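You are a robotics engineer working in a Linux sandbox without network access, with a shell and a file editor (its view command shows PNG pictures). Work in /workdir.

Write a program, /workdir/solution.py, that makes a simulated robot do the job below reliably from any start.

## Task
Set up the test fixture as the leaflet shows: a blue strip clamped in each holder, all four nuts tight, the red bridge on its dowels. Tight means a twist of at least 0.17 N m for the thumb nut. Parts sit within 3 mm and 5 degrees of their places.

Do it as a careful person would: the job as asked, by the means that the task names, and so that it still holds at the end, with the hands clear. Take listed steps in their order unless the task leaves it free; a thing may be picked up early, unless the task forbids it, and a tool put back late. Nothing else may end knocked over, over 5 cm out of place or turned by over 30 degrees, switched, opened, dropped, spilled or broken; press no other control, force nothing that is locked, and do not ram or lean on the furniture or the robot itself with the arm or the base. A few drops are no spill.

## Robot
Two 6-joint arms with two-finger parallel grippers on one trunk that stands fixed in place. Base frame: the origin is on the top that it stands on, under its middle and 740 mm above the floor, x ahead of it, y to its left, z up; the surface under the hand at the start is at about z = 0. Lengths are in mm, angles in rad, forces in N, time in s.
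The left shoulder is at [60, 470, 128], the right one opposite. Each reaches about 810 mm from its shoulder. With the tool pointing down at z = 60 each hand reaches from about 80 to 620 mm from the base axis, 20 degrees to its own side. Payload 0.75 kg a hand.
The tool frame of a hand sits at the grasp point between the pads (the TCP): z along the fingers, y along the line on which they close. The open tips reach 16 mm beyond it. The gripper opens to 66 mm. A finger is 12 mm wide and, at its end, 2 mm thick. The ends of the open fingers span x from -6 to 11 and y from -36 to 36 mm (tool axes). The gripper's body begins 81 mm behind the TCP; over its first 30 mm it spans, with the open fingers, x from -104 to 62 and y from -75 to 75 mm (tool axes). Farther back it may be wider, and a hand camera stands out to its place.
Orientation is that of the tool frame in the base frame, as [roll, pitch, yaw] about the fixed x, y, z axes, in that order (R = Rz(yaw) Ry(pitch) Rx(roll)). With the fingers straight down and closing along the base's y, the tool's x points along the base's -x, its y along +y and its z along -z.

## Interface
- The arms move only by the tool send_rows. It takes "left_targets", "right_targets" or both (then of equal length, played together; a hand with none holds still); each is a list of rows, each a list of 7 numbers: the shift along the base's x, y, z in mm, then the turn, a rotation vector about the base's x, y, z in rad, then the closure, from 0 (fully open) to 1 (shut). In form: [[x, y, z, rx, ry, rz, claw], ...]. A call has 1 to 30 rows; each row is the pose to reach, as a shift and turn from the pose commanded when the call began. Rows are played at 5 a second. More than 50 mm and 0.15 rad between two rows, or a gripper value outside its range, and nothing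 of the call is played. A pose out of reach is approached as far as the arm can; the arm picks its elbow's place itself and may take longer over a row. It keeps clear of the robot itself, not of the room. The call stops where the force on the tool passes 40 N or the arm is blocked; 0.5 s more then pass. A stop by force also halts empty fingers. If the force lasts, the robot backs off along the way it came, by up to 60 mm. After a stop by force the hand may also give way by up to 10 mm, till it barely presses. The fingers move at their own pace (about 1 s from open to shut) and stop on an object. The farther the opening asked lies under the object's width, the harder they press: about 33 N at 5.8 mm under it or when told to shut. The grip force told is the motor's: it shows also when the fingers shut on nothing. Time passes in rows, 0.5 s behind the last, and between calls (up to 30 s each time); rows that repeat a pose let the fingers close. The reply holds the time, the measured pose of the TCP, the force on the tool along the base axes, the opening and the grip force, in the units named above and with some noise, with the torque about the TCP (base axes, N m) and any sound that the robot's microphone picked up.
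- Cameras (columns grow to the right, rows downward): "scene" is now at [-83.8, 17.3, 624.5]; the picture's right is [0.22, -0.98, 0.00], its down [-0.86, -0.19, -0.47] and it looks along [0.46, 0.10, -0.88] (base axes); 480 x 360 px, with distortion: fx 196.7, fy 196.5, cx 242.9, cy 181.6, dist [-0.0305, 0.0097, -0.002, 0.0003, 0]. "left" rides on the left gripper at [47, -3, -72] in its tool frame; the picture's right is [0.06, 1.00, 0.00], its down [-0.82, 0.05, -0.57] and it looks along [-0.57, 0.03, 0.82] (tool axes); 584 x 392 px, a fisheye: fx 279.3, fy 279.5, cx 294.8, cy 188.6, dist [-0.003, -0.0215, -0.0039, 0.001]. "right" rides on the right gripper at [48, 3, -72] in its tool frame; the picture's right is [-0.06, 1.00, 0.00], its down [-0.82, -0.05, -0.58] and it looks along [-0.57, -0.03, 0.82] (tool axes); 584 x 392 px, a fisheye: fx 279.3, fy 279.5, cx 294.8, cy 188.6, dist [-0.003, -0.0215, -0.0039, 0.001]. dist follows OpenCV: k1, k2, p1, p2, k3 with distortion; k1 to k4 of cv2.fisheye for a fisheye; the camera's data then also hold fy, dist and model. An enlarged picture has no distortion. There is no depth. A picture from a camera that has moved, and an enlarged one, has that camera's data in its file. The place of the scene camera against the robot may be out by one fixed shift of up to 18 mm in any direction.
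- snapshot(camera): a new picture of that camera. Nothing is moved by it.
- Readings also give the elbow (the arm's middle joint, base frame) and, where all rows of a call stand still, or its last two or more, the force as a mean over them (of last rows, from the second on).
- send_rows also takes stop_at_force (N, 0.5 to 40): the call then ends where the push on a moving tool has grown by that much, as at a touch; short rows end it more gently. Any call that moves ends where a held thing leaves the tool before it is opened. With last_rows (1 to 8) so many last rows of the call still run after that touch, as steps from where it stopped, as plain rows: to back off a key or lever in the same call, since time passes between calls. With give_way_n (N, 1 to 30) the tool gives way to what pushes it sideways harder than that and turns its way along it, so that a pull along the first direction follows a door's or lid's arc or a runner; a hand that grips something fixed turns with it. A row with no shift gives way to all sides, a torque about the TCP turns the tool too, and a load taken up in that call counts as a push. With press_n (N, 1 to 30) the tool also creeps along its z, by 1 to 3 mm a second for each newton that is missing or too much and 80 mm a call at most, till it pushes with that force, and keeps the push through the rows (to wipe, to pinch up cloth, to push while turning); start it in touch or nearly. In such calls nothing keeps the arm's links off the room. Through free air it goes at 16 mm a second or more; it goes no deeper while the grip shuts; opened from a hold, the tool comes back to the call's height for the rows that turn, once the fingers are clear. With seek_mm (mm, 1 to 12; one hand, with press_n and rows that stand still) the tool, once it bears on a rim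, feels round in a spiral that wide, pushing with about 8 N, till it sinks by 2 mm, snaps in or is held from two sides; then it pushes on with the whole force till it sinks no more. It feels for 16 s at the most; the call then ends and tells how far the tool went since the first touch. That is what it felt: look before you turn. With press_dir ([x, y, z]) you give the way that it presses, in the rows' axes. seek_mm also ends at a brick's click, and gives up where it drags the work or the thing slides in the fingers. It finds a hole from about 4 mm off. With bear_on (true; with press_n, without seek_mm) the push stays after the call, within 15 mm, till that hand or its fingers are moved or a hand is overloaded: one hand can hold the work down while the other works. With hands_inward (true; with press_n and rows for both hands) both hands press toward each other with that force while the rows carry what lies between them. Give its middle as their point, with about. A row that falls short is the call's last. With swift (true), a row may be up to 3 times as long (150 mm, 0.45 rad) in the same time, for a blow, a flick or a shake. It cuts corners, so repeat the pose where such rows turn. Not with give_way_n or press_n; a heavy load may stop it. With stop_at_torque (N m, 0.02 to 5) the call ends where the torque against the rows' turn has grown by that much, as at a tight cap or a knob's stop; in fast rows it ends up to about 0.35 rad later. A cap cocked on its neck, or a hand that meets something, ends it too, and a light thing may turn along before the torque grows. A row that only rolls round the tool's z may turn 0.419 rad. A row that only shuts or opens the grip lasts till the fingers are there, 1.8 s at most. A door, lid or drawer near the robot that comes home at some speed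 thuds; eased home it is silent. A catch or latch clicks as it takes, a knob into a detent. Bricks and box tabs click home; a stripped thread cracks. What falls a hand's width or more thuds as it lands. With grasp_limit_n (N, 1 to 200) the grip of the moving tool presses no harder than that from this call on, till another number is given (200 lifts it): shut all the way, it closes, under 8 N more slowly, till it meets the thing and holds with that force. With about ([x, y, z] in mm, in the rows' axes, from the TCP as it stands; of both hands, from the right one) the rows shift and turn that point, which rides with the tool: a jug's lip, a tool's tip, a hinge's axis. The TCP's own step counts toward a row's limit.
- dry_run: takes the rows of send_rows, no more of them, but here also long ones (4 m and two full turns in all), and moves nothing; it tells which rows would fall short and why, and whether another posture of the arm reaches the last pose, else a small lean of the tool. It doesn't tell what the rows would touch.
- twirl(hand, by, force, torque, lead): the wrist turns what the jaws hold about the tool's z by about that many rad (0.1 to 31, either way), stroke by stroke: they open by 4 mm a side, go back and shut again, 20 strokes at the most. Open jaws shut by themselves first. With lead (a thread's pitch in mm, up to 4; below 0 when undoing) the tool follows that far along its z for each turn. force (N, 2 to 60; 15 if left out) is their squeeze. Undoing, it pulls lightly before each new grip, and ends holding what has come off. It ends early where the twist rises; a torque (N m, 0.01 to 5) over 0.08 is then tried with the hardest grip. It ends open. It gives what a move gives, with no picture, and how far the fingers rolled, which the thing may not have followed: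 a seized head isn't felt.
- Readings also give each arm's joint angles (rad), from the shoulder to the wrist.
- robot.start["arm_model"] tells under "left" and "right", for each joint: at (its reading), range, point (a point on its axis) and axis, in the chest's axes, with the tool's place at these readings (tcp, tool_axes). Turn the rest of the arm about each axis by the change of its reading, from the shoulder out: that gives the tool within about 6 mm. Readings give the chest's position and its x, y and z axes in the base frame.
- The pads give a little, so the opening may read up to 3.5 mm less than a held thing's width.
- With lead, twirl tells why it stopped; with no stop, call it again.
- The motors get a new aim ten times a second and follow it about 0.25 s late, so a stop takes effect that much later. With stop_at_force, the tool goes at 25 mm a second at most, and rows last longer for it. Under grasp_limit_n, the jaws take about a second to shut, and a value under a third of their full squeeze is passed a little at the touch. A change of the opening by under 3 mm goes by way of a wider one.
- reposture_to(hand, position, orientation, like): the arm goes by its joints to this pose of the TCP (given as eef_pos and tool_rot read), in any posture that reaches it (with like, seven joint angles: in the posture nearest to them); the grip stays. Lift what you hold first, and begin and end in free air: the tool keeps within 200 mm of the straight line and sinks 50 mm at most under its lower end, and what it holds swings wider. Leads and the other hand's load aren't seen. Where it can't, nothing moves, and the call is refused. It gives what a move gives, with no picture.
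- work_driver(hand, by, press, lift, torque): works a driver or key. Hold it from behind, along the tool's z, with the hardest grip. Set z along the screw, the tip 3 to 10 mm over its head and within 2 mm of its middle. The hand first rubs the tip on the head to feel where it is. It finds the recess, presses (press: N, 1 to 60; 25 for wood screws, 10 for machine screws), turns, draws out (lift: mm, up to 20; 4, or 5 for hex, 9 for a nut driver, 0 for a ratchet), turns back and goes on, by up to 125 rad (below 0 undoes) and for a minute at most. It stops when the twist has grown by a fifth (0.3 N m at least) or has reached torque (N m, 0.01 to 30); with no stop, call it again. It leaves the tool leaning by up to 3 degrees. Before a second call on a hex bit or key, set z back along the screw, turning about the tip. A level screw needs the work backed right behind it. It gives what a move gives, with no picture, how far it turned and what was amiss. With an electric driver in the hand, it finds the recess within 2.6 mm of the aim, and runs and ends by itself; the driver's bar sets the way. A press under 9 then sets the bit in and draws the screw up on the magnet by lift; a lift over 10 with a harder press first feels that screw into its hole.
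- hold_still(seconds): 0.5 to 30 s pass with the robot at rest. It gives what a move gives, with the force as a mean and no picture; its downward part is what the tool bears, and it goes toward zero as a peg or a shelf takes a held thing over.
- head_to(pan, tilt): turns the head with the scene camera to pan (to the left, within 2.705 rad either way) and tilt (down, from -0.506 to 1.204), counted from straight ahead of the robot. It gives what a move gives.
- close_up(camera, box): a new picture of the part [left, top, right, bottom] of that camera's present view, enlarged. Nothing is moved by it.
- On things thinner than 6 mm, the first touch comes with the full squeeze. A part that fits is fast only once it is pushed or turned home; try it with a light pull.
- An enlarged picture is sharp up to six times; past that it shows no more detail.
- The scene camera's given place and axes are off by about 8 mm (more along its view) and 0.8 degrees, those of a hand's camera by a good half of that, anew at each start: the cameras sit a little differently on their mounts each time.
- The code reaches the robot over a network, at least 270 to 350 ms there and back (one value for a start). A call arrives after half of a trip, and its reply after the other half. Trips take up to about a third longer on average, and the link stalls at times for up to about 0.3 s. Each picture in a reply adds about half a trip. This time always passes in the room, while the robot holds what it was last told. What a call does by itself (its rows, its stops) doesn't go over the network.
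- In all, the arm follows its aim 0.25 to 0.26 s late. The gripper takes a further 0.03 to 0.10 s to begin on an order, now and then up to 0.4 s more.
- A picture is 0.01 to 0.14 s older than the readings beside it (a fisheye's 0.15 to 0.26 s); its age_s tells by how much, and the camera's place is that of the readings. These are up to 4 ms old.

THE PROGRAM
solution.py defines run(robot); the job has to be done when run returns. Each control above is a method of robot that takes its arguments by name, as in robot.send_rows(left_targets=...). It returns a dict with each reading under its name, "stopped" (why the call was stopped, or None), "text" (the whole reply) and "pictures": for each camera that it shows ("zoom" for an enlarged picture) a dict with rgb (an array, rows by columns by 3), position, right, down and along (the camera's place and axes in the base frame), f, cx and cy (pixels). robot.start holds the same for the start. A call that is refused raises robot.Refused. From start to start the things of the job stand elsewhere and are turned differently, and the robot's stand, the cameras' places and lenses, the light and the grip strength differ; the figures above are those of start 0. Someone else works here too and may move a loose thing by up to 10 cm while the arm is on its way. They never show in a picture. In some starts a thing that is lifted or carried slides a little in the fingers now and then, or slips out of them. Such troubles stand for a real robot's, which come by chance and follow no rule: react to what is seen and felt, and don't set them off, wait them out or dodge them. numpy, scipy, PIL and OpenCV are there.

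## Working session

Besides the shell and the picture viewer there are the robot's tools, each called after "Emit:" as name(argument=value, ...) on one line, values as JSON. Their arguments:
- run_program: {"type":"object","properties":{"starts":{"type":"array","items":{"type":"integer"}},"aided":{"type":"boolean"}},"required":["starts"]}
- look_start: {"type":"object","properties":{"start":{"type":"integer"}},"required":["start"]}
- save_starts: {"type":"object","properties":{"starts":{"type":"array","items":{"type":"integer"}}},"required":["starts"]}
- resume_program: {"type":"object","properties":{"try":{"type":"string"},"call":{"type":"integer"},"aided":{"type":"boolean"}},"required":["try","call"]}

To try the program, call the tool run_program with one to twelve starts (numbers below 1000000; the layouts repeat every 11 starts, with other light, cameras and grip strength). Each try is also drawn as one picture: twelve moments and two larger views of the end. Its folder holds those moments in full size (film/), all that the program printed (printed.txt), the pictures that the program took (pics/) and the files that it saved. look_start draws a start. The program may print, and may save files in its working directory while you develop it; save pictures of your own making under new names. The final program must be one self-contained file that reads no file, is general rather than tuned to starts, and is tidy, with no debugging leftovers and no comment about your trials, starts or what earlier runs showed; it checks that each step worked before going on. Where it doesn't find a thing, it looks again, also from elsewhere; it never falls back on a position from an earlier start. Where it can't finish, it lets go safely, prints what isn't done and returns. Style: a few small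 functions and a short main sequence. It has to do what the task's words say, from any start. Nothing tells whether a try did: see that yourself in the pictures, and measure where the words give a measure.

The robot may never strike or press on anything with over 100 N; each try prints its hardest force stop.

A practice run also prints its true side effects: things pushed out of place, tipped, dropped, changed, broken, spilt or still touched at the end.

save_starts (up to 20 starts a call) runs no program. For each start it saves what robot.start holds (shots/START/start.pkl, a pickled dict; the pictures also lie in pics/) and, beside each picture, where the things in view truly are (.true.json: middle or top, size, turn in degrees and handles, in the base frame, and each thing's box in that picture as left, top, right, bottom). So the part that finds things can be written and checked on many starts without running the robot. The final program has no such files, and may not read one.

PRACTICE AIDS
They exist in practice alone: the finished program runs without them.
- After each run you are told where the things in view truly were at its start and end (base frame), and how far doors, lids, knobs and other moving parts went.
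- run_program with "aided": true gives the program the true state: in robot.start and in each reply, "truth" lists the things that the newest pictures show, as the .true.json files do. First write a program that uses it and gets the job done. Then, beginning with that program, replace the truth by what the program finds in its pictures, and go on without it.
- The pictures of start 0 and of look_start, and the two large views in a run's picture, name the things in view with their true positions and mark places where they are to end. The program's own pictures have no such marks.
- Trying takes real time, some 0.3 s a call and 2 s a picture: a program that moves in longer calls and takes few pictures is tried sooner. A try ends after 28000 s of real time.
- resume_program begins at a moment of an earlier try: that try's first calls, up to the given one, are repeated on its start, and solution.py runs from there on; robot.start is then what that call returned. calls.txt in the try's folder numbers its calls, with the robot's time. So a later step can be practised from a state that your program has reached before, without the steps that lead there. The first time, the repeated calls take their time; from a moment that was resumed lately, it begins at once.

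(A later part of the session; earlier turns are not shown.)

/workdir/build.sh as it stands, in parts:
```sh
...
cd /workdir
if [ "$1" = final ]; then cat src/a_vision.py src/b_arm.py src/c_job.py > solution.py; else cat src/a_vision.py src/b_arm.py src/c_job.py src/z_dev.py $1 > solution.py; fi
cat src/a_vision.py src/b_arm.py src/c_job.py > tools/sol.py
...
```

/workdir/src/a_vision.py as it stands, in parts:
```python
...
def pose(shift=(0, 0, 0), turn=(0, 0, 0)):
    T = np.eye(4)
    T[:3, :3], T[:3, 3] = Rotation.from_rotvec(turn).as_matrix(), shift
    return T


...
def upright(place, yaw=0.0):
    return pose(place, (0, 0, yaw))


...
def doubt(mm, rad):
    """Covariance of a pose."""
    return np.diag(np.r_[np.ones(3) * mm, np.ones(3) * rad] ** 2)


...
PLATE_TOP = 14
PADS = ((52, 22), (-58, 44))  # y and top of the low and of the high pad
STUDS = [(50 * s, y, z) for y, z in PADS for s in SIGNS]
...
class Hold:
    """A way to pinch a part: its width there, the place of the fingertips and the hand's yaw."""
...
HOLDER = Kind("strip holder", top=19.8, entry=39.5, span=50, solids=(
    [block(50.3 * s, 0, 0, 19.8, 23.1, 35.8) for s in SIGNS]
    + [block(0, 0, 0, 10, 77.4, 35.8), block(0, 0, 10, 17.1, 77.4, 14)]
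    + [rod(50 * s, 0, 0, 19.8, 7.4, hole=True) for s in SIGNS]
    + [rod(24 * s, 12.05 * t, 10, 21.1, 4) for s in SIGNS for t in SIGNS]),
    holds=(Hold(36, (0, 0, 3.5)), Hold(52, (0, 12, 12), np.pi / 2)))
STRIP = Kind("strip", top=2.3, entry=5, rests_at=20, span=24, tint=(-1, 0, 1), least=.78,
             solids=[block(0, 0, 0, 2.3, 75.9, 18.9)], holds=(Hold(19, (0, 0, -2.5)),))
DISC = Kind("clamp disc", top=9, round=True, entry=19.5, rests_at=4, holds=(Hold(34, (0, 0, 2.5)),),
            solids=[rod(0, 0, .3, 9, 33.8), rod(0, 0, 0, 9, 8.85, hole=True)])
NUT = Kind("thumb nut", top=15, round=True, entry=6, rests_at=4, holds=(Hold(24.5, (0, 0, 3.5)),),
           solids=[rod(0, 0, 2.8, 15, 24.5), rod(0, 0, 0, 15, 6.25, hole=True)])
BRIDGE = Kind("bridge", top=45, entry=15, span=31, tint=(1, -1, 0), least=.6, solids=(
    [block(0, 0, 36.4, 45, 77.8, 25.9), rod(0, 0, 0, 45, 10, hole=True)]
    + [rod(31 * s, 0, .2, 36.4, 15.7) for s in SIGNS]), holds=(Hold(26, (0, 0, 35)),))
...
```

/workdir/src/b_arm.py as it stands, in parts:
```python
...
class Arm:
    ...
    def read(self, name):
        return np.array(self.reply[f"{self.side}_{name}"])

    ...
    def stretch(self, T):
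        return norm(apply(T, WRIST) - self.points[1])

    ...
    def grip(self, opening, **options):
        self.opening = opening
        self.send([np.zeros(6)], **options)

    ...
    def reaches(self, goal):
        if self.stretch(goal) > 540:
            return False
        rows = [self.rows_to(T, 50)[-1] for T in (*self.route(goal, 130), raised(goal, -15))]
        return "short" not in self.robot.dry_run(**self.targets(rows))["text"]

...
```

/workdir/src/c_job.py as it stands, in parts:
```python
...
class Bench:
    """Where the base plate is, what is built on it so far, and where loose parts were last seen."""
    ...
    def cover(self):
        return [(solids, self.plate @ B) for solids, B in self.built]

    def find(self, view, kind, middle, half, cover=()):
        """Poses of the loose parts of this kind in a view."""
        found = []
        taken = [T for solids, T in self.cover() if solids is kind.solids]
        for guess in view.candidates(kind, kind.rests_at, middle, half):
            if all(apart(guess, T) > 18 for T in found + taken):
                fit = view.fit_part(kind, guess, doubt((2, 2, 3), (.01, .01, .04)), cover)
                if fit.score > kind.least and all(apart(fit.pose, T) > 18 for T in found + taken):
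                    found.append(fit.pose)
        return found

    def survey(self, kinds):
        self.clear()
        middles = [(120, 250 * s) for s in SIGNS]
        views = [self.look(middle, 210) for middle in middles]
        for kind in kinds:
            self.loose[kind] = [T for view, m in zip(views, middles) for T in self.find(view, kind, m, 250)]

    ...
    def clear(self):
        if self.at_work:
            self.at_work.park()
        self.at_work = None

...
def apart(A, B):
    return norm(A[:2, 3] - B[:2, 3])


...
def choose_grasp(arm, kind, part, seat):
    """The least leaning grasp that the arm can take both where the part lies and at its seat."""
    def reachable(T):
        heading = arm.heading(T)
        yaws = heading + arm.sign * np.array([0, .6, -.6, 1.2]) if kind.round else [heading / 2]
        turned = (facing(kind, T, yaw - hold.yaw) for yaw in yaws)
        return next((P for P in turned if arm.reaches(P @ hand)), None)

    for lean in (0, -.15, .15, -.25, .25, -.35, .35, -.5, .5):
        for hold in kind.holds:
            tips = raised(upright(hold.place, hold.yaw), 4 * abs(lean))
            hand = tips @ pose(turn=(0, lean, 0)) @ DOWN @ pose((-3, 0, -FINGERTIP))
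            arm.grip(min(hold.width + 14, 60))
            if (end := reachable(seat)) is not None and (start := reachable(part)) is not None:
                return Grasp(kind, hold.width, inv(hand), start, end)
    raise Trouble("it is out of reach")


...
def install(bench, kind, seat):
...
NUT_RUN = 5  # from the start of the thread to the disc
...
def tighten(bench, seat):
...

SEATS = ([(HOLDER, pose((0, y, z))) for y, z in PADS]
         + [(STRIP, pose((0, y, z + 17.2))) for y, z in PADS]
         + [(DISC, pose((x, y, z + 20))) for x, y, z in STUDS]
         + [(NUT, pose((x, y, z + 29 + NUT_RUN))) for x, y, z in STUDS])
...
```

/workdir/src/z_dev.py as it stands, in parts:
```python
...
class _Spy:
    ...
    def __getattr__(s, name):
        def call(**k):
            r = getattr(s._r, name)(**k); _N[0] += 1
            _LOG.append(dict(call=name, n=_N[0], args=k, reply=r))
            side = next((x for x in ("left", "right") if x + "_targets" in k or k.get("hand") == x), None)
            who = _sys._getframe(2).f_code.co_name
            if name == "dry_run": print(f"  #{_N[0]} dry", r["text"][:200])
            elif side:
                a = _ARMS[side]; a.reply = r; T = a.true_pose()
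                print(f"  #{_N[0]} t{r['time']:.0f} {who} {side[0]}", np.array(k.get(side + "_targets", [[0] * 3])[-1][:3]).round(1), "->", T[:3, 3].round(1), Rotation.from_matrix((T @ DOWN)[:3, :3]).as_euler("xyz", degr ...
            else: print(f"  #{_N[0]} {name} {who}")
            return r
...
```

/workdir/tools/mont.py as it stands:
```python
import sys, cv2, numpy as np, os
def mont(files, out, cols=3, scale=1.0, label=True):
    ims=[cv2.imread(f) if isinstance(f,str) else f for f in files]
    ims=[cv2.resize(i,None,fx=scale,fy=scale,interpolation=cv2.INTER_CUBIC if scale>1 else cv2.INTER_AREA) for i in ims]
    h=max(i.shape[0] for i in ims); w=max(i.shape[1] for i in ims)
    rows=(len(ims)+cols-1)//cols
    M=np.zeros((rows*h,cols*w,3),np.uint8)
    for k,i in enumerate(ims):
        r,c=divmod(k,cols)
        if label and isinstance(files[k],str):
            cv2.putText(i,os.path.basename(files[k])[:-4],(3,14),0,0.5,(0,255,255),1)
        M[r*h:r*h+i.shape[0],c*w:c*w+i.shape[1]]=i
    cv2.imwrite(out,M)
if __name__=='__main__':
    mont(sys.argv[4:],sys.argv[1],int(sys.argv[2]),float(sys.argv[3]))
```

```bash
cd /workdir && n=$(grep -n "===== strip holder" runs/008_start2/printed.txt | sed -n 3p | cut -d: -f1); sed -n "$((n)),$((n+75))p" runs/008_start2/printed.txt | grep -v "fit \|close_up" | cut -c1-150 | sed '/TROUBLE/q'; echo; n=$(grep -n "===== strip holder" runs/008_start6/printed.txt | sed -n 2p | cut -d: -f1); sed -n "$((n)),$((n+52))p" runs/008_start6/printed.txt | sed 's/\[.*gap/gap/;s/left hand would fall short://;s/no clear posture.*//' | cut -c1-120
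```

```text
===== strip holder [ 263.64 -277.99    0.3 ]
  #75 t140 grip r [0. 0. 0.] -> [127.8 -61.6  79.4] [-1.2  0.3 -1.1] F [-0.3, 1.4, -6.1] gap 49.6 0.2 
  #76 t142 grip r [0. 0. 0.] -> [127.8 -62.   79.9] [-1.4  0.3 -1.1] F [-0.2, -1.0, -7.6] gap 59.5 0.0 
  #77 t143 grip r [0. 0. 0.] -> [127.6 -61.6  80.4] [-1.2  0.3 -1.1] F [0.6, 5.1, -4.4] gap 50.0 0.2 
  #78 t145 grip r [0. 0. 0.] -> [127.6 -61.6  80.9] [-1.2  0.3 -1.1] F [-1.3, 0.3, -6.1] gap 59.6 0.1 
  #79 dry every row is in reach
  #80 dry every row is in reach
  #81 t148 move r [ 0.6  0.1 57.2] -> [128.4 -59.2 136.2] [-1.3  0.1 -1.3] F [0.0, 0.0, -7.4] gap 59.6 0.0 
  #82 t151 move r [ 133.2 -210.6   -7.1] -> [ 264.7 -261.5  141.7] [ 2.6 -8.  85.3] F [7.0, 8.7, 0.0] gap 59.6 0.0 
  #83 t153 move r [ -0.9  -3.3 -42.1] -> [ 264.7 -266.8  103.2] [-0.8 -9.  85.8] F [2.2, 0.7, 6.7] gap 59.6 0.0 
  #85 t156 move r [  2.6   4.1 -45.1] -> [ 267.6 -262.4   57.6] [ 0.2 -8.4 85.8] F [1.6, 3.0, 5.2] gap 59.6 0.1 
  #87 t159 move r [  0.1   0.2 -17.1] -> [ 268.1 -262.9   41.8] [-0.3 -8.6 85.6] F [1.6, 1.0, 6.0] gap 59.6 0.1 
  #88 t160 step_down r [-0.   0.2 -6. ] -> [ 268.5 -263.1   35.2] [-0.3 -8.5 85.5] F [1.1, 1.2, 5.7] gap 59.6 0.1 
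  #89 t162 step_down r [-0.3  0.4 -5.4] -> [ 269.  -262.5   34.3] [-0.3 -9.  86.3] F [-1.3, -3.5, 24.2] gap 60.2 1.4 
  #90 t163 step_down r [-0.8 -0.1 -4.6] -> [ 269.5 -262.    34.5] [-0.5 -9.3 86. ] F [-2.0, -2.2, 3.1] gap 59.7 0.4 stopped in row 3 (right hand): the
TROUBLE stopped in row 3 (right hand): the force on the tool passed its limit at 40 N (the readings are from after the stop); the commanded pose is no

===== strip holder [ 33.72 335.22   0.02]
  #69 t126 grip l gap 49.6 0.1 
  #70 dry every row is in reach
  #71 dry  row 2 (row 2: the arm would meet the robot's body; short by 90.0 mm and 0.017 rad; 
  #72 t128 grip l gap 59.8 0.1 
  #73 dry every row is in reach
  #74 dry  row 2 (row 2: the arm would meet the robot's body; short by 21.0 mm and 0.0 rad; 
  #75 t130 grip l gap 49.8 0.1 
  #76 dry every row is in reach
  #77 dry  row 2 (row 2: the arm would meet the robot's body; short by 93.0 mm and 0.017 rad; 
  #78 t133 grip l gap 59.8 0.1 
  #79 dry every row is in reach
  #80 dry  row 2 (row 2: the arm would meet the robot's body; short by 40.0 mm and 0.017 rad; 
  #81 t135 grip l gap 50.1 0.0 
  #82 dry every row is in reach
  #83 dry  row 2 (row 2: the arm would meet the robot's body; short by 92.0 mm and 0.017 rad; 
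  #84 t137 grip l gap 59.8 0.1 
  #85 t139 grip l gap 49.7 0.0 
  #86 dry every row is in reach
  #87 dry  row 2 (row 2: the arm would meet the robot's body; short by 96.0 mm and 0.017 rad; 
  #88 t141 grip l gap 59.8 0.1 
  #89 dry every row is in reach
  #90 dry  row 2 (row 2: the arm would meet the robot's body; short by 55.0 mm and 0.017 rad; 
  #91 t143 grip l gap 49.6 0.0 
  #92 dry every row is in reach
  #93 dry  row 2 (row 2: the arm would meet the robot's body; short by 94.0 mm and 0.035 rad; 
  #94 t145 grip l gap 59.7 0.0 
  #95 t147 grip l gap 49.8 0.1 
  #96 dry every row is in reach
  #97 dry  row 2 (row 2: the arm would meet the robot's body; short by 98.0 mm and 0.017 rad; 
  #98 t149 grip l gap 59.7 0.2 
  #99 dry every row is in reach
  #100 dry  row 2 (row 2: the arm would meet the robot's body; short by 66.0 mm and 0.017 rad; 
  #101 t151 grip l gap 49.7 0.0 
  #102 dry every row is in reach
  #103 dry  row 2 (row 2: the arm would meet the robot's body; short by 96.0 mm and 0.035 rad; 
  #104 t153 grip l gap 59.8 0.1 
  #105 t155 grip l gap 49.8 0.0 
  #106 dry every row is in reach
  #107 dry  row 2 (row 2: the arm would meet the robot's body; short by 100.0 mm and 0.017 rad; 
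  #108 t157 grip l gap 59.8 0.0 
  #109 dry every row is in reach
  #110 dry  row 2 (row 2: the arm would meet the robot's body; short by 90.0 mm and 0.017 rad; 
  #111 t160 grip l gap 49.9 0.0 
  #112 dry every row is in reach
  #113 dry  row 2 (row 2: the arm would meet the robot's body; short by 99.0 mm and 0.035 rad; 
  #114 t162 grip l gap 59.9 0.2 
TROUBLE it is out of reach
  #115 t164 move l gap 59.9 0.1 
  #116 t168 move l gap 59.9 0.1 
  #117 close_up survey
  #118 close_up survey
      fit strip holder score 0.67 size 958 d [-0.29  0.18  0.11  0.21 -0.11 -1.34] at [ 33.71 335.18   0.11]
```

```bash
cd /workdir && n=$(grep -n "===== clamp disc" runs/008_start9/printed.txt | sed -n 4p | cut -d: -f1); sed -n "$((n)),$((n+100))p" runs/008_start9/printed.txt | cut -c1-150 | sed '/TROUBLE/q' | tail -12;  grep -A28 "survey\|look$" runs/008_start9/printed.txt | grep -B12 "206.45 106.82" | cut -c1-150
```

```text
      fit clamp disc score 0.79 size 260 d [ 0.21 -0.3  -2.96  0.06  0.01  0.01] at [  61.26 -350.3     1.04]
  #371 t578 move r [ -0.3  -0.5 -16.9] -> [  61.1 -343.2   31.9] [-0.  14.5 87.7] F [1.3, -0.2, 5.6] gap 47.8 0.2  stops so far: 1, the hardest at 47 
  #372 t580 step_down r [ 0.3 -0.2 -6. ] -> [  61.3 -342.3   24.9] [-0.  14.5 87.6] F [0.1, 1.5, 5.2] gap 47.8 0.1  stops so far: 1, the hardest at 47
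  #373 t581 step_down r [ 0.2 -0.8 -4.3] -> [  61.  -343.7   20.7] [-0.1 14.6 87.5] F [0.2, 2.0, 5.2] gap 47.8 0.1  stops so far: 1, the hardest at 47
  #374 t582 step_down r [ 0.4  0.3 -1.2] -> [  61.9 -343.6   19.7] [-0.1 14.6 87.2] F [0.4, 0.8, 7.1] gap 47.8 0.0  stops so far: 1, the hardest at 47
  #375 t584 grip r [0. 0. 0.] -> [  61.7 -343.7   19.7] [ 0.  14.6 87.2] F [-1.4, 0.4, 6.1] gap 32.9 32.8  stops so far: 1, the hardest at 47 N
  #376 t586 move r [ -0.5   0.2 118.6] -> [  62.4 -347.3  133. ] [-0.3 15.9 87. ] F [0.4, 1.8, -8.0] gap 32.3 32.9  stops so far: 1, the hardest at 47
  #377 t590 move r [ 25.  344.6  -1.8] -> [ 87.7  -2.2 129.4] [ 0.2 14.3 87.1] F [-0.5, -17.7, -4.5] gap 32.3 32.9  stops so far: 1, the hardest at 47
  #378 close_up see_held
      fit base plate score 0.65 size 2872 d [-0.51  1.31 -0.01  0.13  0.09 -0.1 ] at [138.3   49.37  -0.01]
      fit clamp disc score 0.37 size 251 d [ 0.25 -0.67  1.69 -0.46  0.32 -0.03] at [ 87.92 -10.66 112.99]
TROUBLE it is not to be seen in the hand
  #95 t161 step_down l [ 0.2  0.6 -1.1] -> [ 18.5 297.4  29. ] [ -0.1  -0.  -92.8] F [-0.1, -4.2, 5.6] gap 60.1 0.1  stops so far: 1, the hardest at 4
  #96 t163 step_down l [ 0.1  0.7 -0.5] -> [ 18.3 298.   28. ] [ -0.2   0.2 -93. ] F [-2.2, -1.5, 3.5] gap 60.2 0.6  stops so far: 1, the hardest at 4
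  #97 t165 grip l [0. 0. 0.] -> [ 18.5 298.4  27.9] [ -0.4   0.4 -93.3] F [0.7, -1.5, 5.3] gap 51.4 34.0  stops so far: 1, the hardest at 47 N
  #98 t168 move l [  1.1  -0.  120.3] -> [ 19.8 302.8 139.6] [  0.2   2.  -93.2] F [0.9, -1.1, -11.7] gap 51.4 33.2  stops so far: 1, the hardest at 4
  #99 t172 move l [ 123.  -326.8    2.1] -> [135.5 -25.2 138.7] [ -0.6   0.2 -90. ] F [-2.5, 18.3, -8.7] gap 51.4 33.4  stops so far: 1, the hardest a
  #100 close_up see_held
      fit base plate score 0.74 size 2060 d [ 0.49  0.54 -0.16  0.73  0.34  0.17] at [139.3   48.61  -0.16]
      fit strip holder score 0.75 size 1985 d [-0.25  0.6   0.27 -1.27 -0.06  0.1 ] at [134.16  -9.36 111.26]
  #101 t174 move l [  4.3  -1.1 -14.3] -> [138.1 -26.  125.7] [ -0.4   1.3 -90.2] F [-0.8, 10.3, -4.9] gap 51.4 32.5  stops so far: 1, the hardest at 
--
  #391 close_up survey
  #392 close_up survey
      fit clamp disc score 0.56 size 130 d [-0.55 -0.18  0.48  0.02 -0.05 -0.02] at [206.45 106.82   4.48]
      fit clamp disc score 0.65 size 148 d [-0.35  0.14 -0.46 -0.01 -0.03  0.  ] at [  64.65 -344.86    3.54]
      fit clamp disc score 0.49 size 115 d [-1.18  0.96 -0.05 -0.01 -0.06 -0.01] at [217.82 -11.04   3.95]
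      fit clamp disc score 0.37 size 149 d [-0.17  0.06  0.14 -0.07 -0.02 -0.  ] at [  13.83 -220.94    4.14]
===== clamp disc [206.45 106.82   4.48]
```

```bash
cd /workdir && ls runs/008_start9/fit_03[67]*; python3 tools/mont.py /tmp/m.png 3 0.6 runs/008_start9/fit_0368.png runs/008_start9/fit_0370.png runs/008_start9/fit_0378.png; python3 -c "
import pickle
d=pickle.load(open('runs/008_start9/log.pkl','rb'))
for l in d['log']:
    if l['call']=='close_up' and l['n'] in (370,378):
        print(l['n'],[(t['name'],t['centre'],t['yaw'],t['tilt']) for t in l['reply']['truth'] if t['name'] in('clamp disc',)])
"
```

```text
runs/008_start9/fit_0368.png
runs/008_start9/fit_0370.png
runs/008_start9/fit_0378.png
370 [('clamp disc', [180.0, 102.0, 46.0], -105.0, 0), ('clamp disc', [80.0, 103.0, 46.0], -95.0, 0), ('clamp disc', [180.0, -7.0, 68.0], -109.0, 0), ('clamp disc', [57.0, -349.0, 9.0], -97.0, 0)]
378 [('clamp disc', [180.0, 102.0, 46.0], -105.0, 0), ('clamp disc', [80.0, 103.0, 46.0], -95.0, 0), ('clamp disc', [180.0, -7.0, 68.0], -109.0, 0), ('clamp disc', [80.0, -5.0, 114.0], -114.0, 58)]
```

View /tmp/m.png

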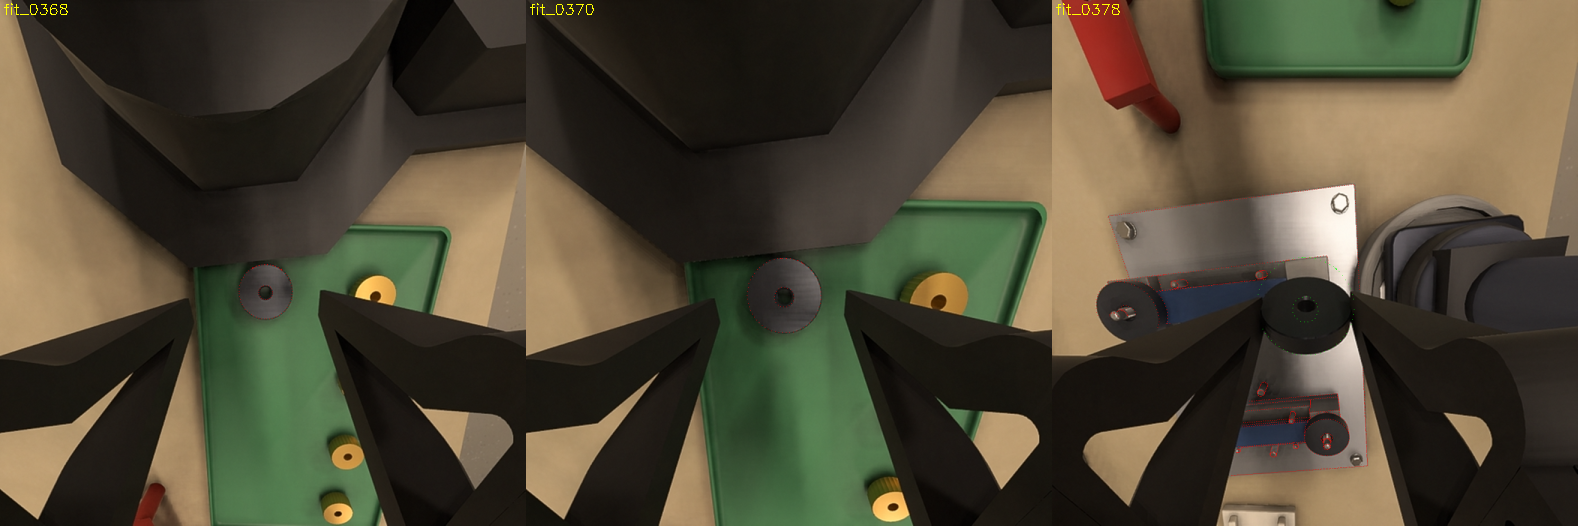

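```bash
cd /workdir && ls runs/008_start5/fit_006* runs/008_start6/fit_011*; python3 tools/mont.py /tmp/m.png 3 0.6 runs/008_start6/fit_0118.png runs/008_start5/fit_0065.png runs/008_start5/fit_0067.png; ls runs/008_start6/film
```

```text
runs/008_start5/fit_0065.png
runs/008_start5/fit_0067.png
runs/008_start6/fit_0118.png
00_0s.png
01_28s.png
02_45s.png
03_63s.png
04_82s.png
05_100s.png
06_112s.png
07_133s.png
08_157s.png
09_187s.png
10_220s.png
11_250s.png
```

View /tmp/m.png

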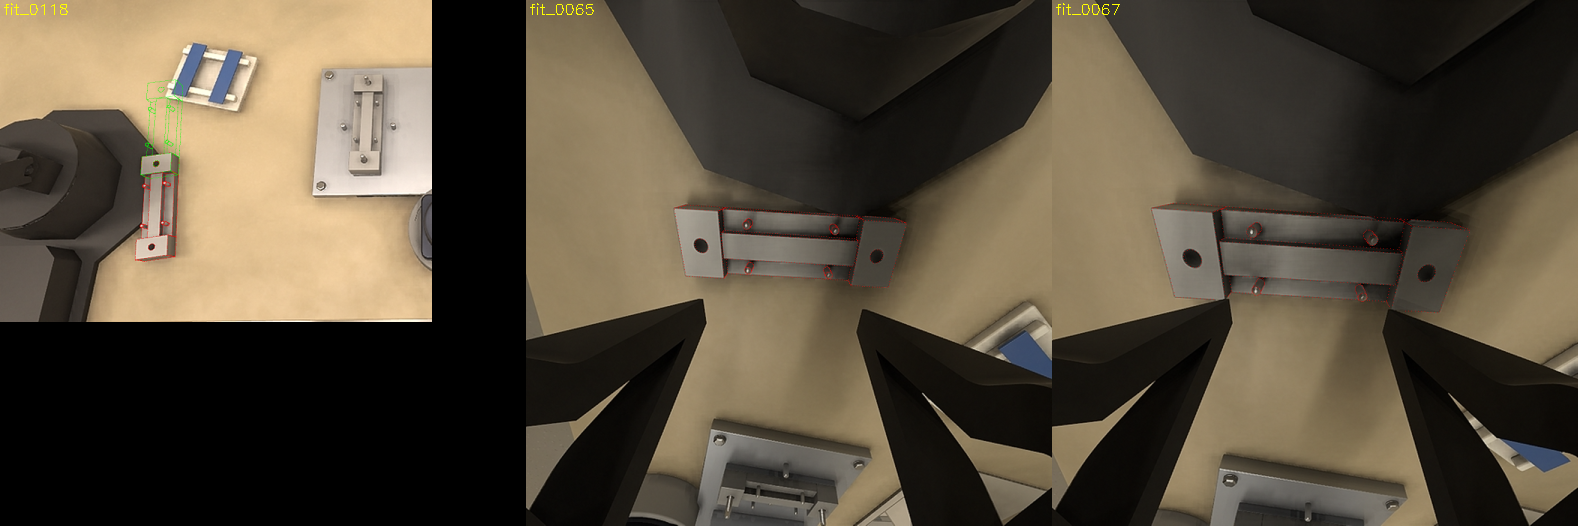

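View /workdir/runs/008_start6/film.png

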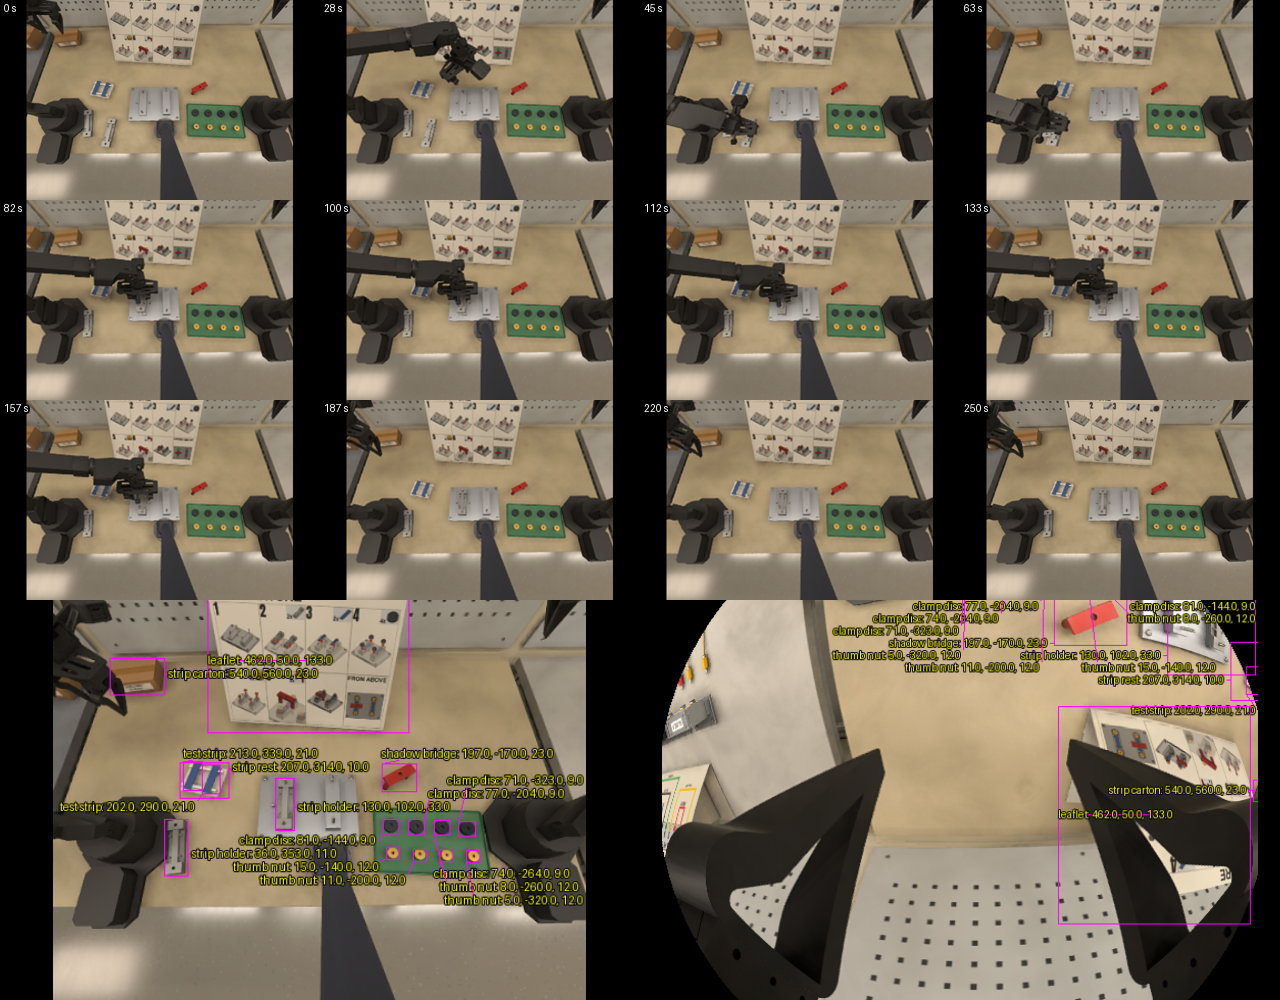

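```bash
cd /workdir && python3 - <<'E'
s=open('src/a_vision.py').read()
s=s.replace("Hold(52, (0, 12, 12), np.pi / 2)","Hold(52, (0, 15, 13), np.pi / 2)")
open('src/a_vision.py','w').write(s)
s=open('src/b_arm.py').read()
s=s.replace("self.stretch(goal) > 540","self.stretch(goal) > 565")
open('src/b_arm.py','w').write(s)
s=open('src/c_job.py').read()
s=s.replace('''    for lean in (0, -.15, .15, -.25, .25, -.35, .35, -.5, .5):
        for hold in kind.holds:
''','''    for hold in kind.holds:
        arm.grip(min(hold.width + 14, 60))
        for lean in (0, -.25, .2, -.4, .35, .5):
''').replace('''            arm.grip(min(hold.width + 14, 60))
            if (end''','''            if (end''')
s=s.replace("doubt((2, 2, 3), (.01, .01, .04)), cover)","doubt((2, 2, 3), (.01, .01, .04)), [*cover, *self.cover()])")
a=s.index("SEATS = (")
s=s[:a]+'''SEATS = {HOLDER: [pose((0, y, z)) for y, z in PADS],
         STRIP: [pose((0, y, z + 17.2)) for y, z in PADS],
         DISC: [pose((x, y, z + 20)) for x, y, z in STUDS],
         NUT: [pose((x, y, z + 29 + NUT_RUN)) for x, y, z in STUDS],
         BRIDGE: [upright((0, PADS[0][0], PLATE_TOP), np.pi / 2)]}


def install_all(bench, kind):
    """The seats farthest from the parts come first."""
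    seats = [bench.plate @ seat for seat in SEATS[kind]]
    for seat in sorted(seats, key=lambda seat: -sum(apart(seat, T) for T in bench.loose[kind])):
        install(bench, kind, seat)


def run(robot):
    bench = Bench(robot)
    bench.survey(SEATS)
    for kind in (HOLDER, STRIP, DISC, NUT):
        install_all(bench, kind)
    for seat in SEATS[NUT][::-1]:
        try:
            tighten(bench, bench.plate @ seat)
        except Trouble as trouble:
            print("TROUBLE", trouble)
    install_all(bench, BRIDGE)
    bench.clear()
'''
open('src/c_job.py','w').write(s)
s=open('src/z_dev.py').read()
s=s.replace('"chest", "head", "time"','"chest", "head", "time", "stop"')
open('src/z_dev.py','w').write(s)
E
./build.sh
```

```text
(no output)
```

Emit:
run_program(starts=[6,2,9], aided=true)

```text
start 6: the program ran to its end; ended at 1676 s after 992 calls; force stops 1, the hardest at 56 N; side effects: none; picture: runs/009_start6/film.png
truly, at the start (base frame, mm): strip holder middle [-6.0, 250.0, 11.0], turned -98.0 degrees; test strip middle [213.0, 339.0, 21.0], turned -102.0 degrees; clamp disc middle [81.0, -144.0, 9.0], turned -93.0 degrees; clamp disc middle [77.0, -204.0, 9.0], turned -93.0 degrees; strip holder middle [36.0, 353.0, 11.0], turned -82.0 degrees; test strip middle [202.0, 290.0, 21.0], turned -102.0 degrees; clamp disc middle [74.0, -264.0, 9.0], turned -93.0 degrees; clamp disc middle [71.0, -323.0, 9.0], turned -93.0 degrees; shadow bridge middle [197.0, -170.0, 23.0], turned -61.0 degrees; thumb nut middle [15.0, -140.0, 12.0], turned -93.0 degrees; thumb nut middle [11.0, -200.0, 12.0], turned -93.0 degrees; thumb nut middle [8.0, -260.0, 12.0], turned -93.0 degrees; thumb nut middle [5.0, -320.0, 12.0],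 turned -93.0 degrees; strip carton middle [540.0, 560.0, 23.0], turned -83.0 degrees; strip rest middle [207.0, 314.0, 10.0], turned -102.0 degrees; gear carton middle [540.0, 820.0, 35.0], turned -97.0 degrees
truly, at the end (base frame, mm): strip holder middle [129.0, -7.0, 55.0], turned -90.0 degrees; test strip middle [130.0, 102.0, 40.0], turned -90.0 degrees; clamp disc middle [180.0, 103.0, 46.0], turned -58.0 degrees; clamp disc middle [81.0, 102.0, 46.0], turned 68.0 degrees; strip holder middle [129.0, 103.0, 33.0], turned -90.0 degrees; test strip middle [129.0, -8.0, 62.0], turned -91.0 degrees; clamp disc middle [181.0, -8.0, 68.0], turned -48.0 degrees; clamp disc middle [80.0, -8.0, 68.0], turned 93.0 degrees; shadow bridge middle [130.0, 102.0, 37.0], turned -90.0 degrees; thumb nut middle [180.0, 102.0, 58.0], turned -157.0 degrees; thumb nut middle [80.0, 102.0, 58.0], turned -174.0 degrees; thumb nut middle [180.0, -8.0, 80.0], turned 172.0 degrees; thumb nut middle [80.0, -8.0, 80.0], turned -179.0 degrees; strip rest middle [207.0, 315.0, 10.0], turned -102.0 degrees; clamp tray middle [46.0, -231.0, 5.0], turned -94.0 degrees; strip carton middle [540.0, 560.0, 23.0], turned -83.0 degrees

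start 2: the program ran to its end; ended at 508 s after 289 calls; force stops 0; side effects: none; picture: runs/009_start2/film.png
truly, at the start (base frame, mm): strip holder middle [178.0, -186.0, 11.0], turned 89.0 degrees; test strip middle [30.0, -234.0, 21.0], turned 113.0 degrees; clamp disc middle [186.0, 206.0, 9.0], turned 84.0 degrees; clamp disc middle [192.0, 265.0, 9.0], turned 84.0 degrees; strip holder middle [261.0, -269.0, 11.0], turned 86.0 degrees; test strip middle [10.0, -188.0, 21.0], turned 113.0 degrees; clamp disc middle [198.0, 325.0, 9.0], turned 84.0 degrees; clamp disc middle [205.0, 385.0, 9.0], turned 84.0 degrees; shadow bridge middle [-36.0, 119.0, 23.0], turned 71.0 degrees; thumb nut middle [251.0, 199.0, 12.0], turned 84.0 degrees; thumb nut middle [258.0, 258.0, 12.0], turned 84.0 degrees; thumb nut middle [264.0, 318.0, 12.0], turned 84.0 degrees; thumb nut middle [270.0, 378.0, 12.0], turned 84.0 degrees; clamp tray middle [227.0, 292.0, 5.0], turned 84.0 degrees
truly, at the end (base frame, mm): strip holder middle [120.0, 57.0, 55.0], turned 90.0 degrees; test strip middle [32.0, -234.0, 21.0], turned 112.0 degrees; clamp disc middle [186.0, 206.0, 9.0], turned 84.0 degrees; clamp disc middle [192.0, 265.0, 9.0], turned 84.0 degrees; strip holder middle [121.0, -51.0, 33.0], turned 90.0 degrees; test strip middle [120.0, 57.0, 62.0], turned 90.0 degrees; clamp disc middle [198.0, 325.0, 9.0], turned 84.0 degrees; clamp disc middle [205.0, 385.0, 9.0], turned 84.0 degrees; shadow bridge middle [-36.0, 119.0, 23.0], turned 71.0 degrees; thumb nut middle [251.0, 199.0, 12.0], turned 84.0 degrees; thumb nut middle [258.0, 258.0, 12.0], turned 84.0 degrees; thumb nut middle [264.0, 318.0, 12.0], turned 84.0 degrees; thumb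 nut middle [270.0, 378.0, 12.0], turned 84.0 degrees; strip rest middle [20.0, -209.0, 10.0], turned 113.0 degrees; clamp tray middle [227.0, 292.0, 5.0], turned 84.0 degrees; leaflet middle [-200.0, 78.0, 133.0], turned 91.0 degrees

start 9: the program ran to its end; ended at 1700 s after 1025 calls; force stops 1, the hardest at 44 N; side effects: none; picture: runs/009_start9/film.png
truly, at the start (base frame, mm): strip holder middle [15.0, 227.0, 11.0], turned -105.0 degrees; test strip middle [174.0, 298.0, 21.0], turned -97.0 degrees; clamp disc middle [78.0, -170.0, 9.0], turned -97.0 degrees; clamp disc middle [71.0, -230.0, 9.0], turned -97.0 degrees; strip holder middle [9.0, 316.0, 11.0], turned -93.0 degrees; test strip middle [168.0, 248.0, 21.0], turned -97.0 degrees; clamp disc middle [64.0, -289.0, 9.0], turned -97.0 degrees; clamp disc middle [57.0, -349.0, 9.0], turned -97.0 degrees; shadow bridge middle [167.0, -151.0, 23.0], turned -81.0 degrees; thumb nut middle [13.0, -162.0, 12.0], turned -97.0 degrees; thumb nut middle [6.0, -222.0, 12.0], turned -97.0 degrees; thumb nut middle [-2.0, -282.0, 12.0], turned -97.0 degrees; thumb nut middle [-9.0, -341.0, 12.0], turned -97.0 degrees; strip carton middle [540.0, 560.0, 23.0], turned -83.0 degrees; leaflet middle [430.0, 155.0, 133.0], turned -95.0 degrees; strip rest middle [171.0, 273.0, 10.0], turned -97.0 degrees
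truly, at the end (base frame, mm): strip holder middle [130.0, -7.0, 55.0], turned -90.0 degrees; test strip middle [131.0, 101.0, 40.0], turned -90.0 degrees; clamp disc middle [180.0, 102.0, 46.0], turned -122.0 degrees; clamp disc middle [81.0, 102.0, 46.0], turned -30.0 degrees; strip holder middle [131.0, 101.0, 33.0], turned -90.0 degrees; test strip middle [131.0, -8.0, 62.0], turned -90.0 degrees; clamp disc middle [181.0, -8.0, 68.0], turned -116.0 degrees; clamp disc middle [81.0, -8.0, 68.0], turned -119.0 degrees; shadow bridge middle [130.0, 102.0, 37.0], turned -90.0 degrees; thumb nut middle [180.0, 102.0, 58.0], turned -169.0 degrees; thumb nut middle [80.0, 102.0, 58.0], turned 177.0 degrees; thumb nut middle [180.0, -8.0, 80.0], turned 175.0 degrees; thumb nut middle [80.0, -8.0, 80.0], turned 162.0 degrees; strip rest middle [171.0, 273.0, 10.0], turned -97.0 degrees; leaflet middle [430.0, 155.0, 133.0], turned -95.0 degrees; clamp tray middle [33.0, -256.0, 5.0], turned -97.0 degrees
```

```bash
cd /workdir; for s in 6 2 9; do echo == $s; grep -E "TROUBLE|seated|Trouble|Error|sound" runs/009_start$s/printed.txt | cut -c1-150; done; grep -E "^stroke|= tighten" runs/009_start6/printed.txt | cut -c1-120 | head -48
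```

```text
== 6
seated strip holder [-1.16  0.59  0.37 -0.15  0.45 -0.36] 0.74
TROUBLE stopped in row 6 (left hand): the held thing left the tool; the commanded pose is now the measured one
seated strip holder [-0.53  0.54  0.53 -0.82  0.7   0.08] 0.68
seated strip [-0.46 -0.37 -0.24 -0.01  0.41 -0.27] 1.02
seated strip [ 0.17 -0.43  0.58  0.04  0.67 -0.19] 1.01
seated clamp disc [ 0.47  0.43 -1.63 -1.21  1.1   0.04] 0.82
seated clamp disc [ 0.1  -0.19  0.55 -1.12  0.5  -0.01] 0.81
seated clamp disc [ 0.19 -0.07 -1.14 -0.35 -0.36  0.02] 0.76
seated clamp disc [ 0.21 -0.25 -0.64 -1.3  -0.75 -0.01] 0.75
seated thumb nut [ 1.09  0.77 -1.64  0.51 -1.   -0.06] 0.85
seated thumb nut [ 0.14  0.92 -0.86  1.19  0.16  0.03] 0.86
seated thumb nut [ 1.04  0.01 -1.17  0.19 -0.73  0.03] 0.83
seated thumb nut [ 0.44  0.26 -1.19  0.33 -0.56  0.03] 0.8
TROUBLE stopped in row 9 (right hand): the held thing left the tool; the commanded pose is now the measured one
TROUBLE stopped in row 9 (right hand): the held thing left the tool; the commanded pose is now the measured one
seated thumb nut [ 0.02 -1.38 -1.6  -0.58  0.41  0.01] 0.81
TROUBLE stopped in row 8 (left hand): the force on the tool passed its limit at 56 N (the readings are from after the stop); the commanded pose is now
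seated bridge [0.15 0.14 0.16 0.42 0.29 0.12] 0.93
== 2
TROUBLE stopped in row 8 (right hand): the held thing left the tool; the commanded pose is now the measured one
seated strip holder [ 0.35 -0.03 -0.02 -0.14 -0.37 -0.34] 0.68
seated strip holder [ 1.14  0.51 -0.8  -0.1  -0.65  0.04] 0.68
seated strip [ 0.92  0.18  2.19 -0.06 -1.57 -0.23] 1.01
TROUBLE it does not sit in its place
TROUBLE it does not go down on its seat
TROUBLE it does not go down on its seat
    raise Trouble("no try worked")
<run_path>.Trouble: no try worked
== 9
seated strip holder [ 0.15 -0.22  0.48  0.04  0.53 -0.16] 0.74
seated strip holder [0.29 0.61 0.01 0.25 0.59 0.48] 0.72
seated strip [-0.   -0.15  0.56  0.05 -0.25 -0.19] 1.02
seated strip [ 0.69 -0.76  0.78  0.1  -0.28  0.14] 1.01
seated clamp disc [-0.46  0.96 -0.38  0.29 -0.43  0.03] 0.66
seated clamp disc [-0.16  0.98 -0.47 -0.58  0.45 -0.  ] 0.73
seated clamp disc [ 0.08  0.15 -0.48  0.1  -0.27  0.  ] 0.73
TROUBLE it is not to be seen in the hand
TROUBLE it is not where it was
seated clamp disc [-0.05  0.32 -0.29  0.12 -0.77 -0.02] 0.74
seated thumb nut [ 0.27  1.22 -0.8  -0.07 -0.28  0.  ] 0.77
seated thumb nut [-0.24  1.95 -1.06  0.34 -0.51 -0.09] 0.79
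seated thumb nut [-0.14 -0.2  -0.45  0.18  0.5   0.04] 0.73
seated thumb nut [-0.1   0.07 -0.74  0.22 -0.55 -0.03] 0.74
seated thumb nut [-0.02 -0.54 -0.36 -1.37 -0.9  -0.04] 0.71
TROUBLE stopped in row 9 (right hand): the held thing left the tool; the commanded pose is now the measured one
seated thumb nut [-0.45 -0.65 -2.52 -0.93  0.54 -0.03] 0.83
TROUBLE it does not sit in its place
TROUBLE stopped in row 7 (left hand): the force on the tool passed its limit at 44 N (the readings are from after the stop); the commanded pose is now
seated bridge [-0.37  0.92  0.19  0.59 -0.23  0.03] 0.91
===== tighten
stroke 0.11 [ 0.62 -0.48 -0.89] [1.53 0.41 0.   1.45 0.02 1.27 2.4 ]
stroke 0.06 [ 0.1  -0.07 -2.49] [1.53 0.41 0.   1.45 0.02 1.27 2.4 ]
stroke 0.01 [-0.03 -0.19 -3.71] [1.53 0.41 0.   1.45 0.03 1.26 2.4 ]
stroke 0.1 [-0.41  0.56 -4.41] [1.53 0.41 0.   1.45 0.02 1.26 2.4 ]
stroke 0.12 [ 0.05 -0.03 -5.11] [1.53 0.41 0.   1.45 0.02 1.26 2.39]
stroke 0.06 [-0.44  0.53 -5.6 ] [1.53 0.41 0.   1.45 0.02 1.26 2.4 ]
stroke 0.02 [ 0.16 -0.54 -6.2 ] [1.53 0.41 0.   1.45 0.03 1.26 2.4 ]
stroke 0.05 [-0.22  0.47 -6.6 ] [1.53 0.41 0.   1.45 0.02 1.26 2.39]
stroke 0.08 [-0.05  0.14 -7.29] [1.53 0.41 0.   1.45 0.02 1.26 2.39]
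stroke 0.1 [ 0.25 -0.11 -7.81] [1.53 0.41 0.   1.46 0.03 1.26 2.4 ]
stroke 0.0 [-0.37  0.66 -7.91] [1.53 0.41 0.   1.46 0.03 1.25 2.4 ]
stroke 0.07 [-0.56  0.63 -8.71] [1.53 0.41 0.   1.46 0.03 1.25 2.4 ]
stroke 0.03 [-0.56  0.61 -9.31] [1.53 0.41 0.   1.46 0.02 1.25 2.4 ]
stroke 0.19 [ 0.18  0.1  -9.29] [1.53 0.41 0.   1.46 0.02 1.25 2.38]
===== tighten
stroke 0.11 [ 1.1  -1.19 -4.67] [1.31 0.44 0.   1.41 0.03 1.26 2.18]
stroke 0.03 [ 0.88 -0.61 -5.08] [1.31 0.44 0.   1.41 0.03 1.26 2.19]
stroke 0.05 [ 0.51 -0.27 -5.67] [1.31 0.44 0.   1.41 0.03 1.25 2.19]
stroke 0.09 [ 0.5  -0.56 -5.97] [1.31 0.44 0.   1.41 0.03 1.25 2.18]
stroke 0.08 [ 0.63 -0.48 -6.69] [1.31 0.44 0.   1.41 0.03 1.25 2.18]
stroke 0.09 [ 0.41  0.02 -7.2 ] [1.31 0.44 0.   1.41 0.03 1.25 2.18]
stroke 0.08 [ 0.07  0.06 -8.09] [1.31 0.44 0.   1.41 0.03 1.24 2.18]
stroke 0.08 [ 0.61 -0.29 -8.47] [1.31 0.44 0.   1.41 0.03 1.25 2.18]
stroke 0.06 [ 1.04 -0.6  -8.66] [1.31 0.44 0.   1.41 0.03 1.25 2.18]
stroke 0.04 [ 0.82 -0.38 -9.09] [1.31 0.44 0.   1.41 0.03 1.24 2.19]
stroke 0.06 [ 0.62 -0.39 -9.29] [1.31 0.44 0.   1.41 0.03 1.24 2.19]
stroke 0.06 [ 0.61 -0.4  -9.17] [1.31 0.44 0.   1.41 0.03 1.24 2.18]
stroke 0.04 [ 0.38 -0.28 -9.17] [1.31 0.44 0.   1.41 0.03 1.24 2.18]
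stroke 0.11 [ 0.59 -0.36 -9.07] [1.31 0.44 0.   1.41 0.03 1.24 2.18]
===== tighten
stroke 0.05 [-0.4  -4.79 -1.18] [ 1.53  0.13  0.    1.93  0.04  1.01 -0.33]
stroke -0.03 [-0.51 -4.27 -2.16] [ 1.53  0.13  0.    1.93  0.04  1.01 -0.33]
stroke 0.0 [-0.52 -5.28 -2.89] [ 1.53  0.13  0.    1.93  0.04  1.   -0.33]
stroke 0.06 [-0.45 -4.94 -3.88] [ 1.53  0.14  0.    1.93  0.04  1.   -0.33]
stroke 0.09 [-0.56 -5.42 -4.8 ] [ 1.53  0.14  0.    1.93  0.04  1.   -0.33]
stroke 0.1 [-0.31 -4.73 -5.46] [ 1.53  0.14  0.    1.94  0.04  1.   -0.32]
stroke 0.07 [-0.42 -5.08 -5.99] [ 1.53  0.14  0.    1.94  0.04  0.99 -0.33]
stroke 0.03 [-0.25 -4.64 -6.67] [ 1.53  0.14  0.    1.94  0.04  0.99 -0.33]
stroke 0.04 [-0.49 -4.8  -7.18] [ 1.53  0.14  0.    1.94  0.04  0.99 -0.33]
stroke 0.06 [-0.49 -4.78 -7.68] [ 1.53  0.14  0.    1.94  0.04  0.99 -0.33]
stroke 0.0 [-0.44 -5.46 -7.92] [ 1.53  0.14  0.    1.94  0.04  0.99 -0.33]
stroke 0.07 [-0.72 -5.41 -8.15] [ 1.52  0.14  0.    1.94  0.05  0.99 -0.33]
stroke 0.05 [-0.65 -5.1  -8.27] [ 1.53  0.14  0.    1.94  0.04  0.99 -0.32]
stroke 0.01 [-0.44 -4.73 -8.3 ] [ 1.53  0.14  0.    1.94  0.04  0.99 -0.33]
stroke 0.45 [ 0.2  -2.04 -8.28] [ 1.52  0.14  0.    1.94  0.04  1.   -0.28]
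===== tighten
stroke 0.09 [-0.12 -4.39  0.03] [ 1.26  0.17  0.    1.86  0.06  1.03 -0.61]
```

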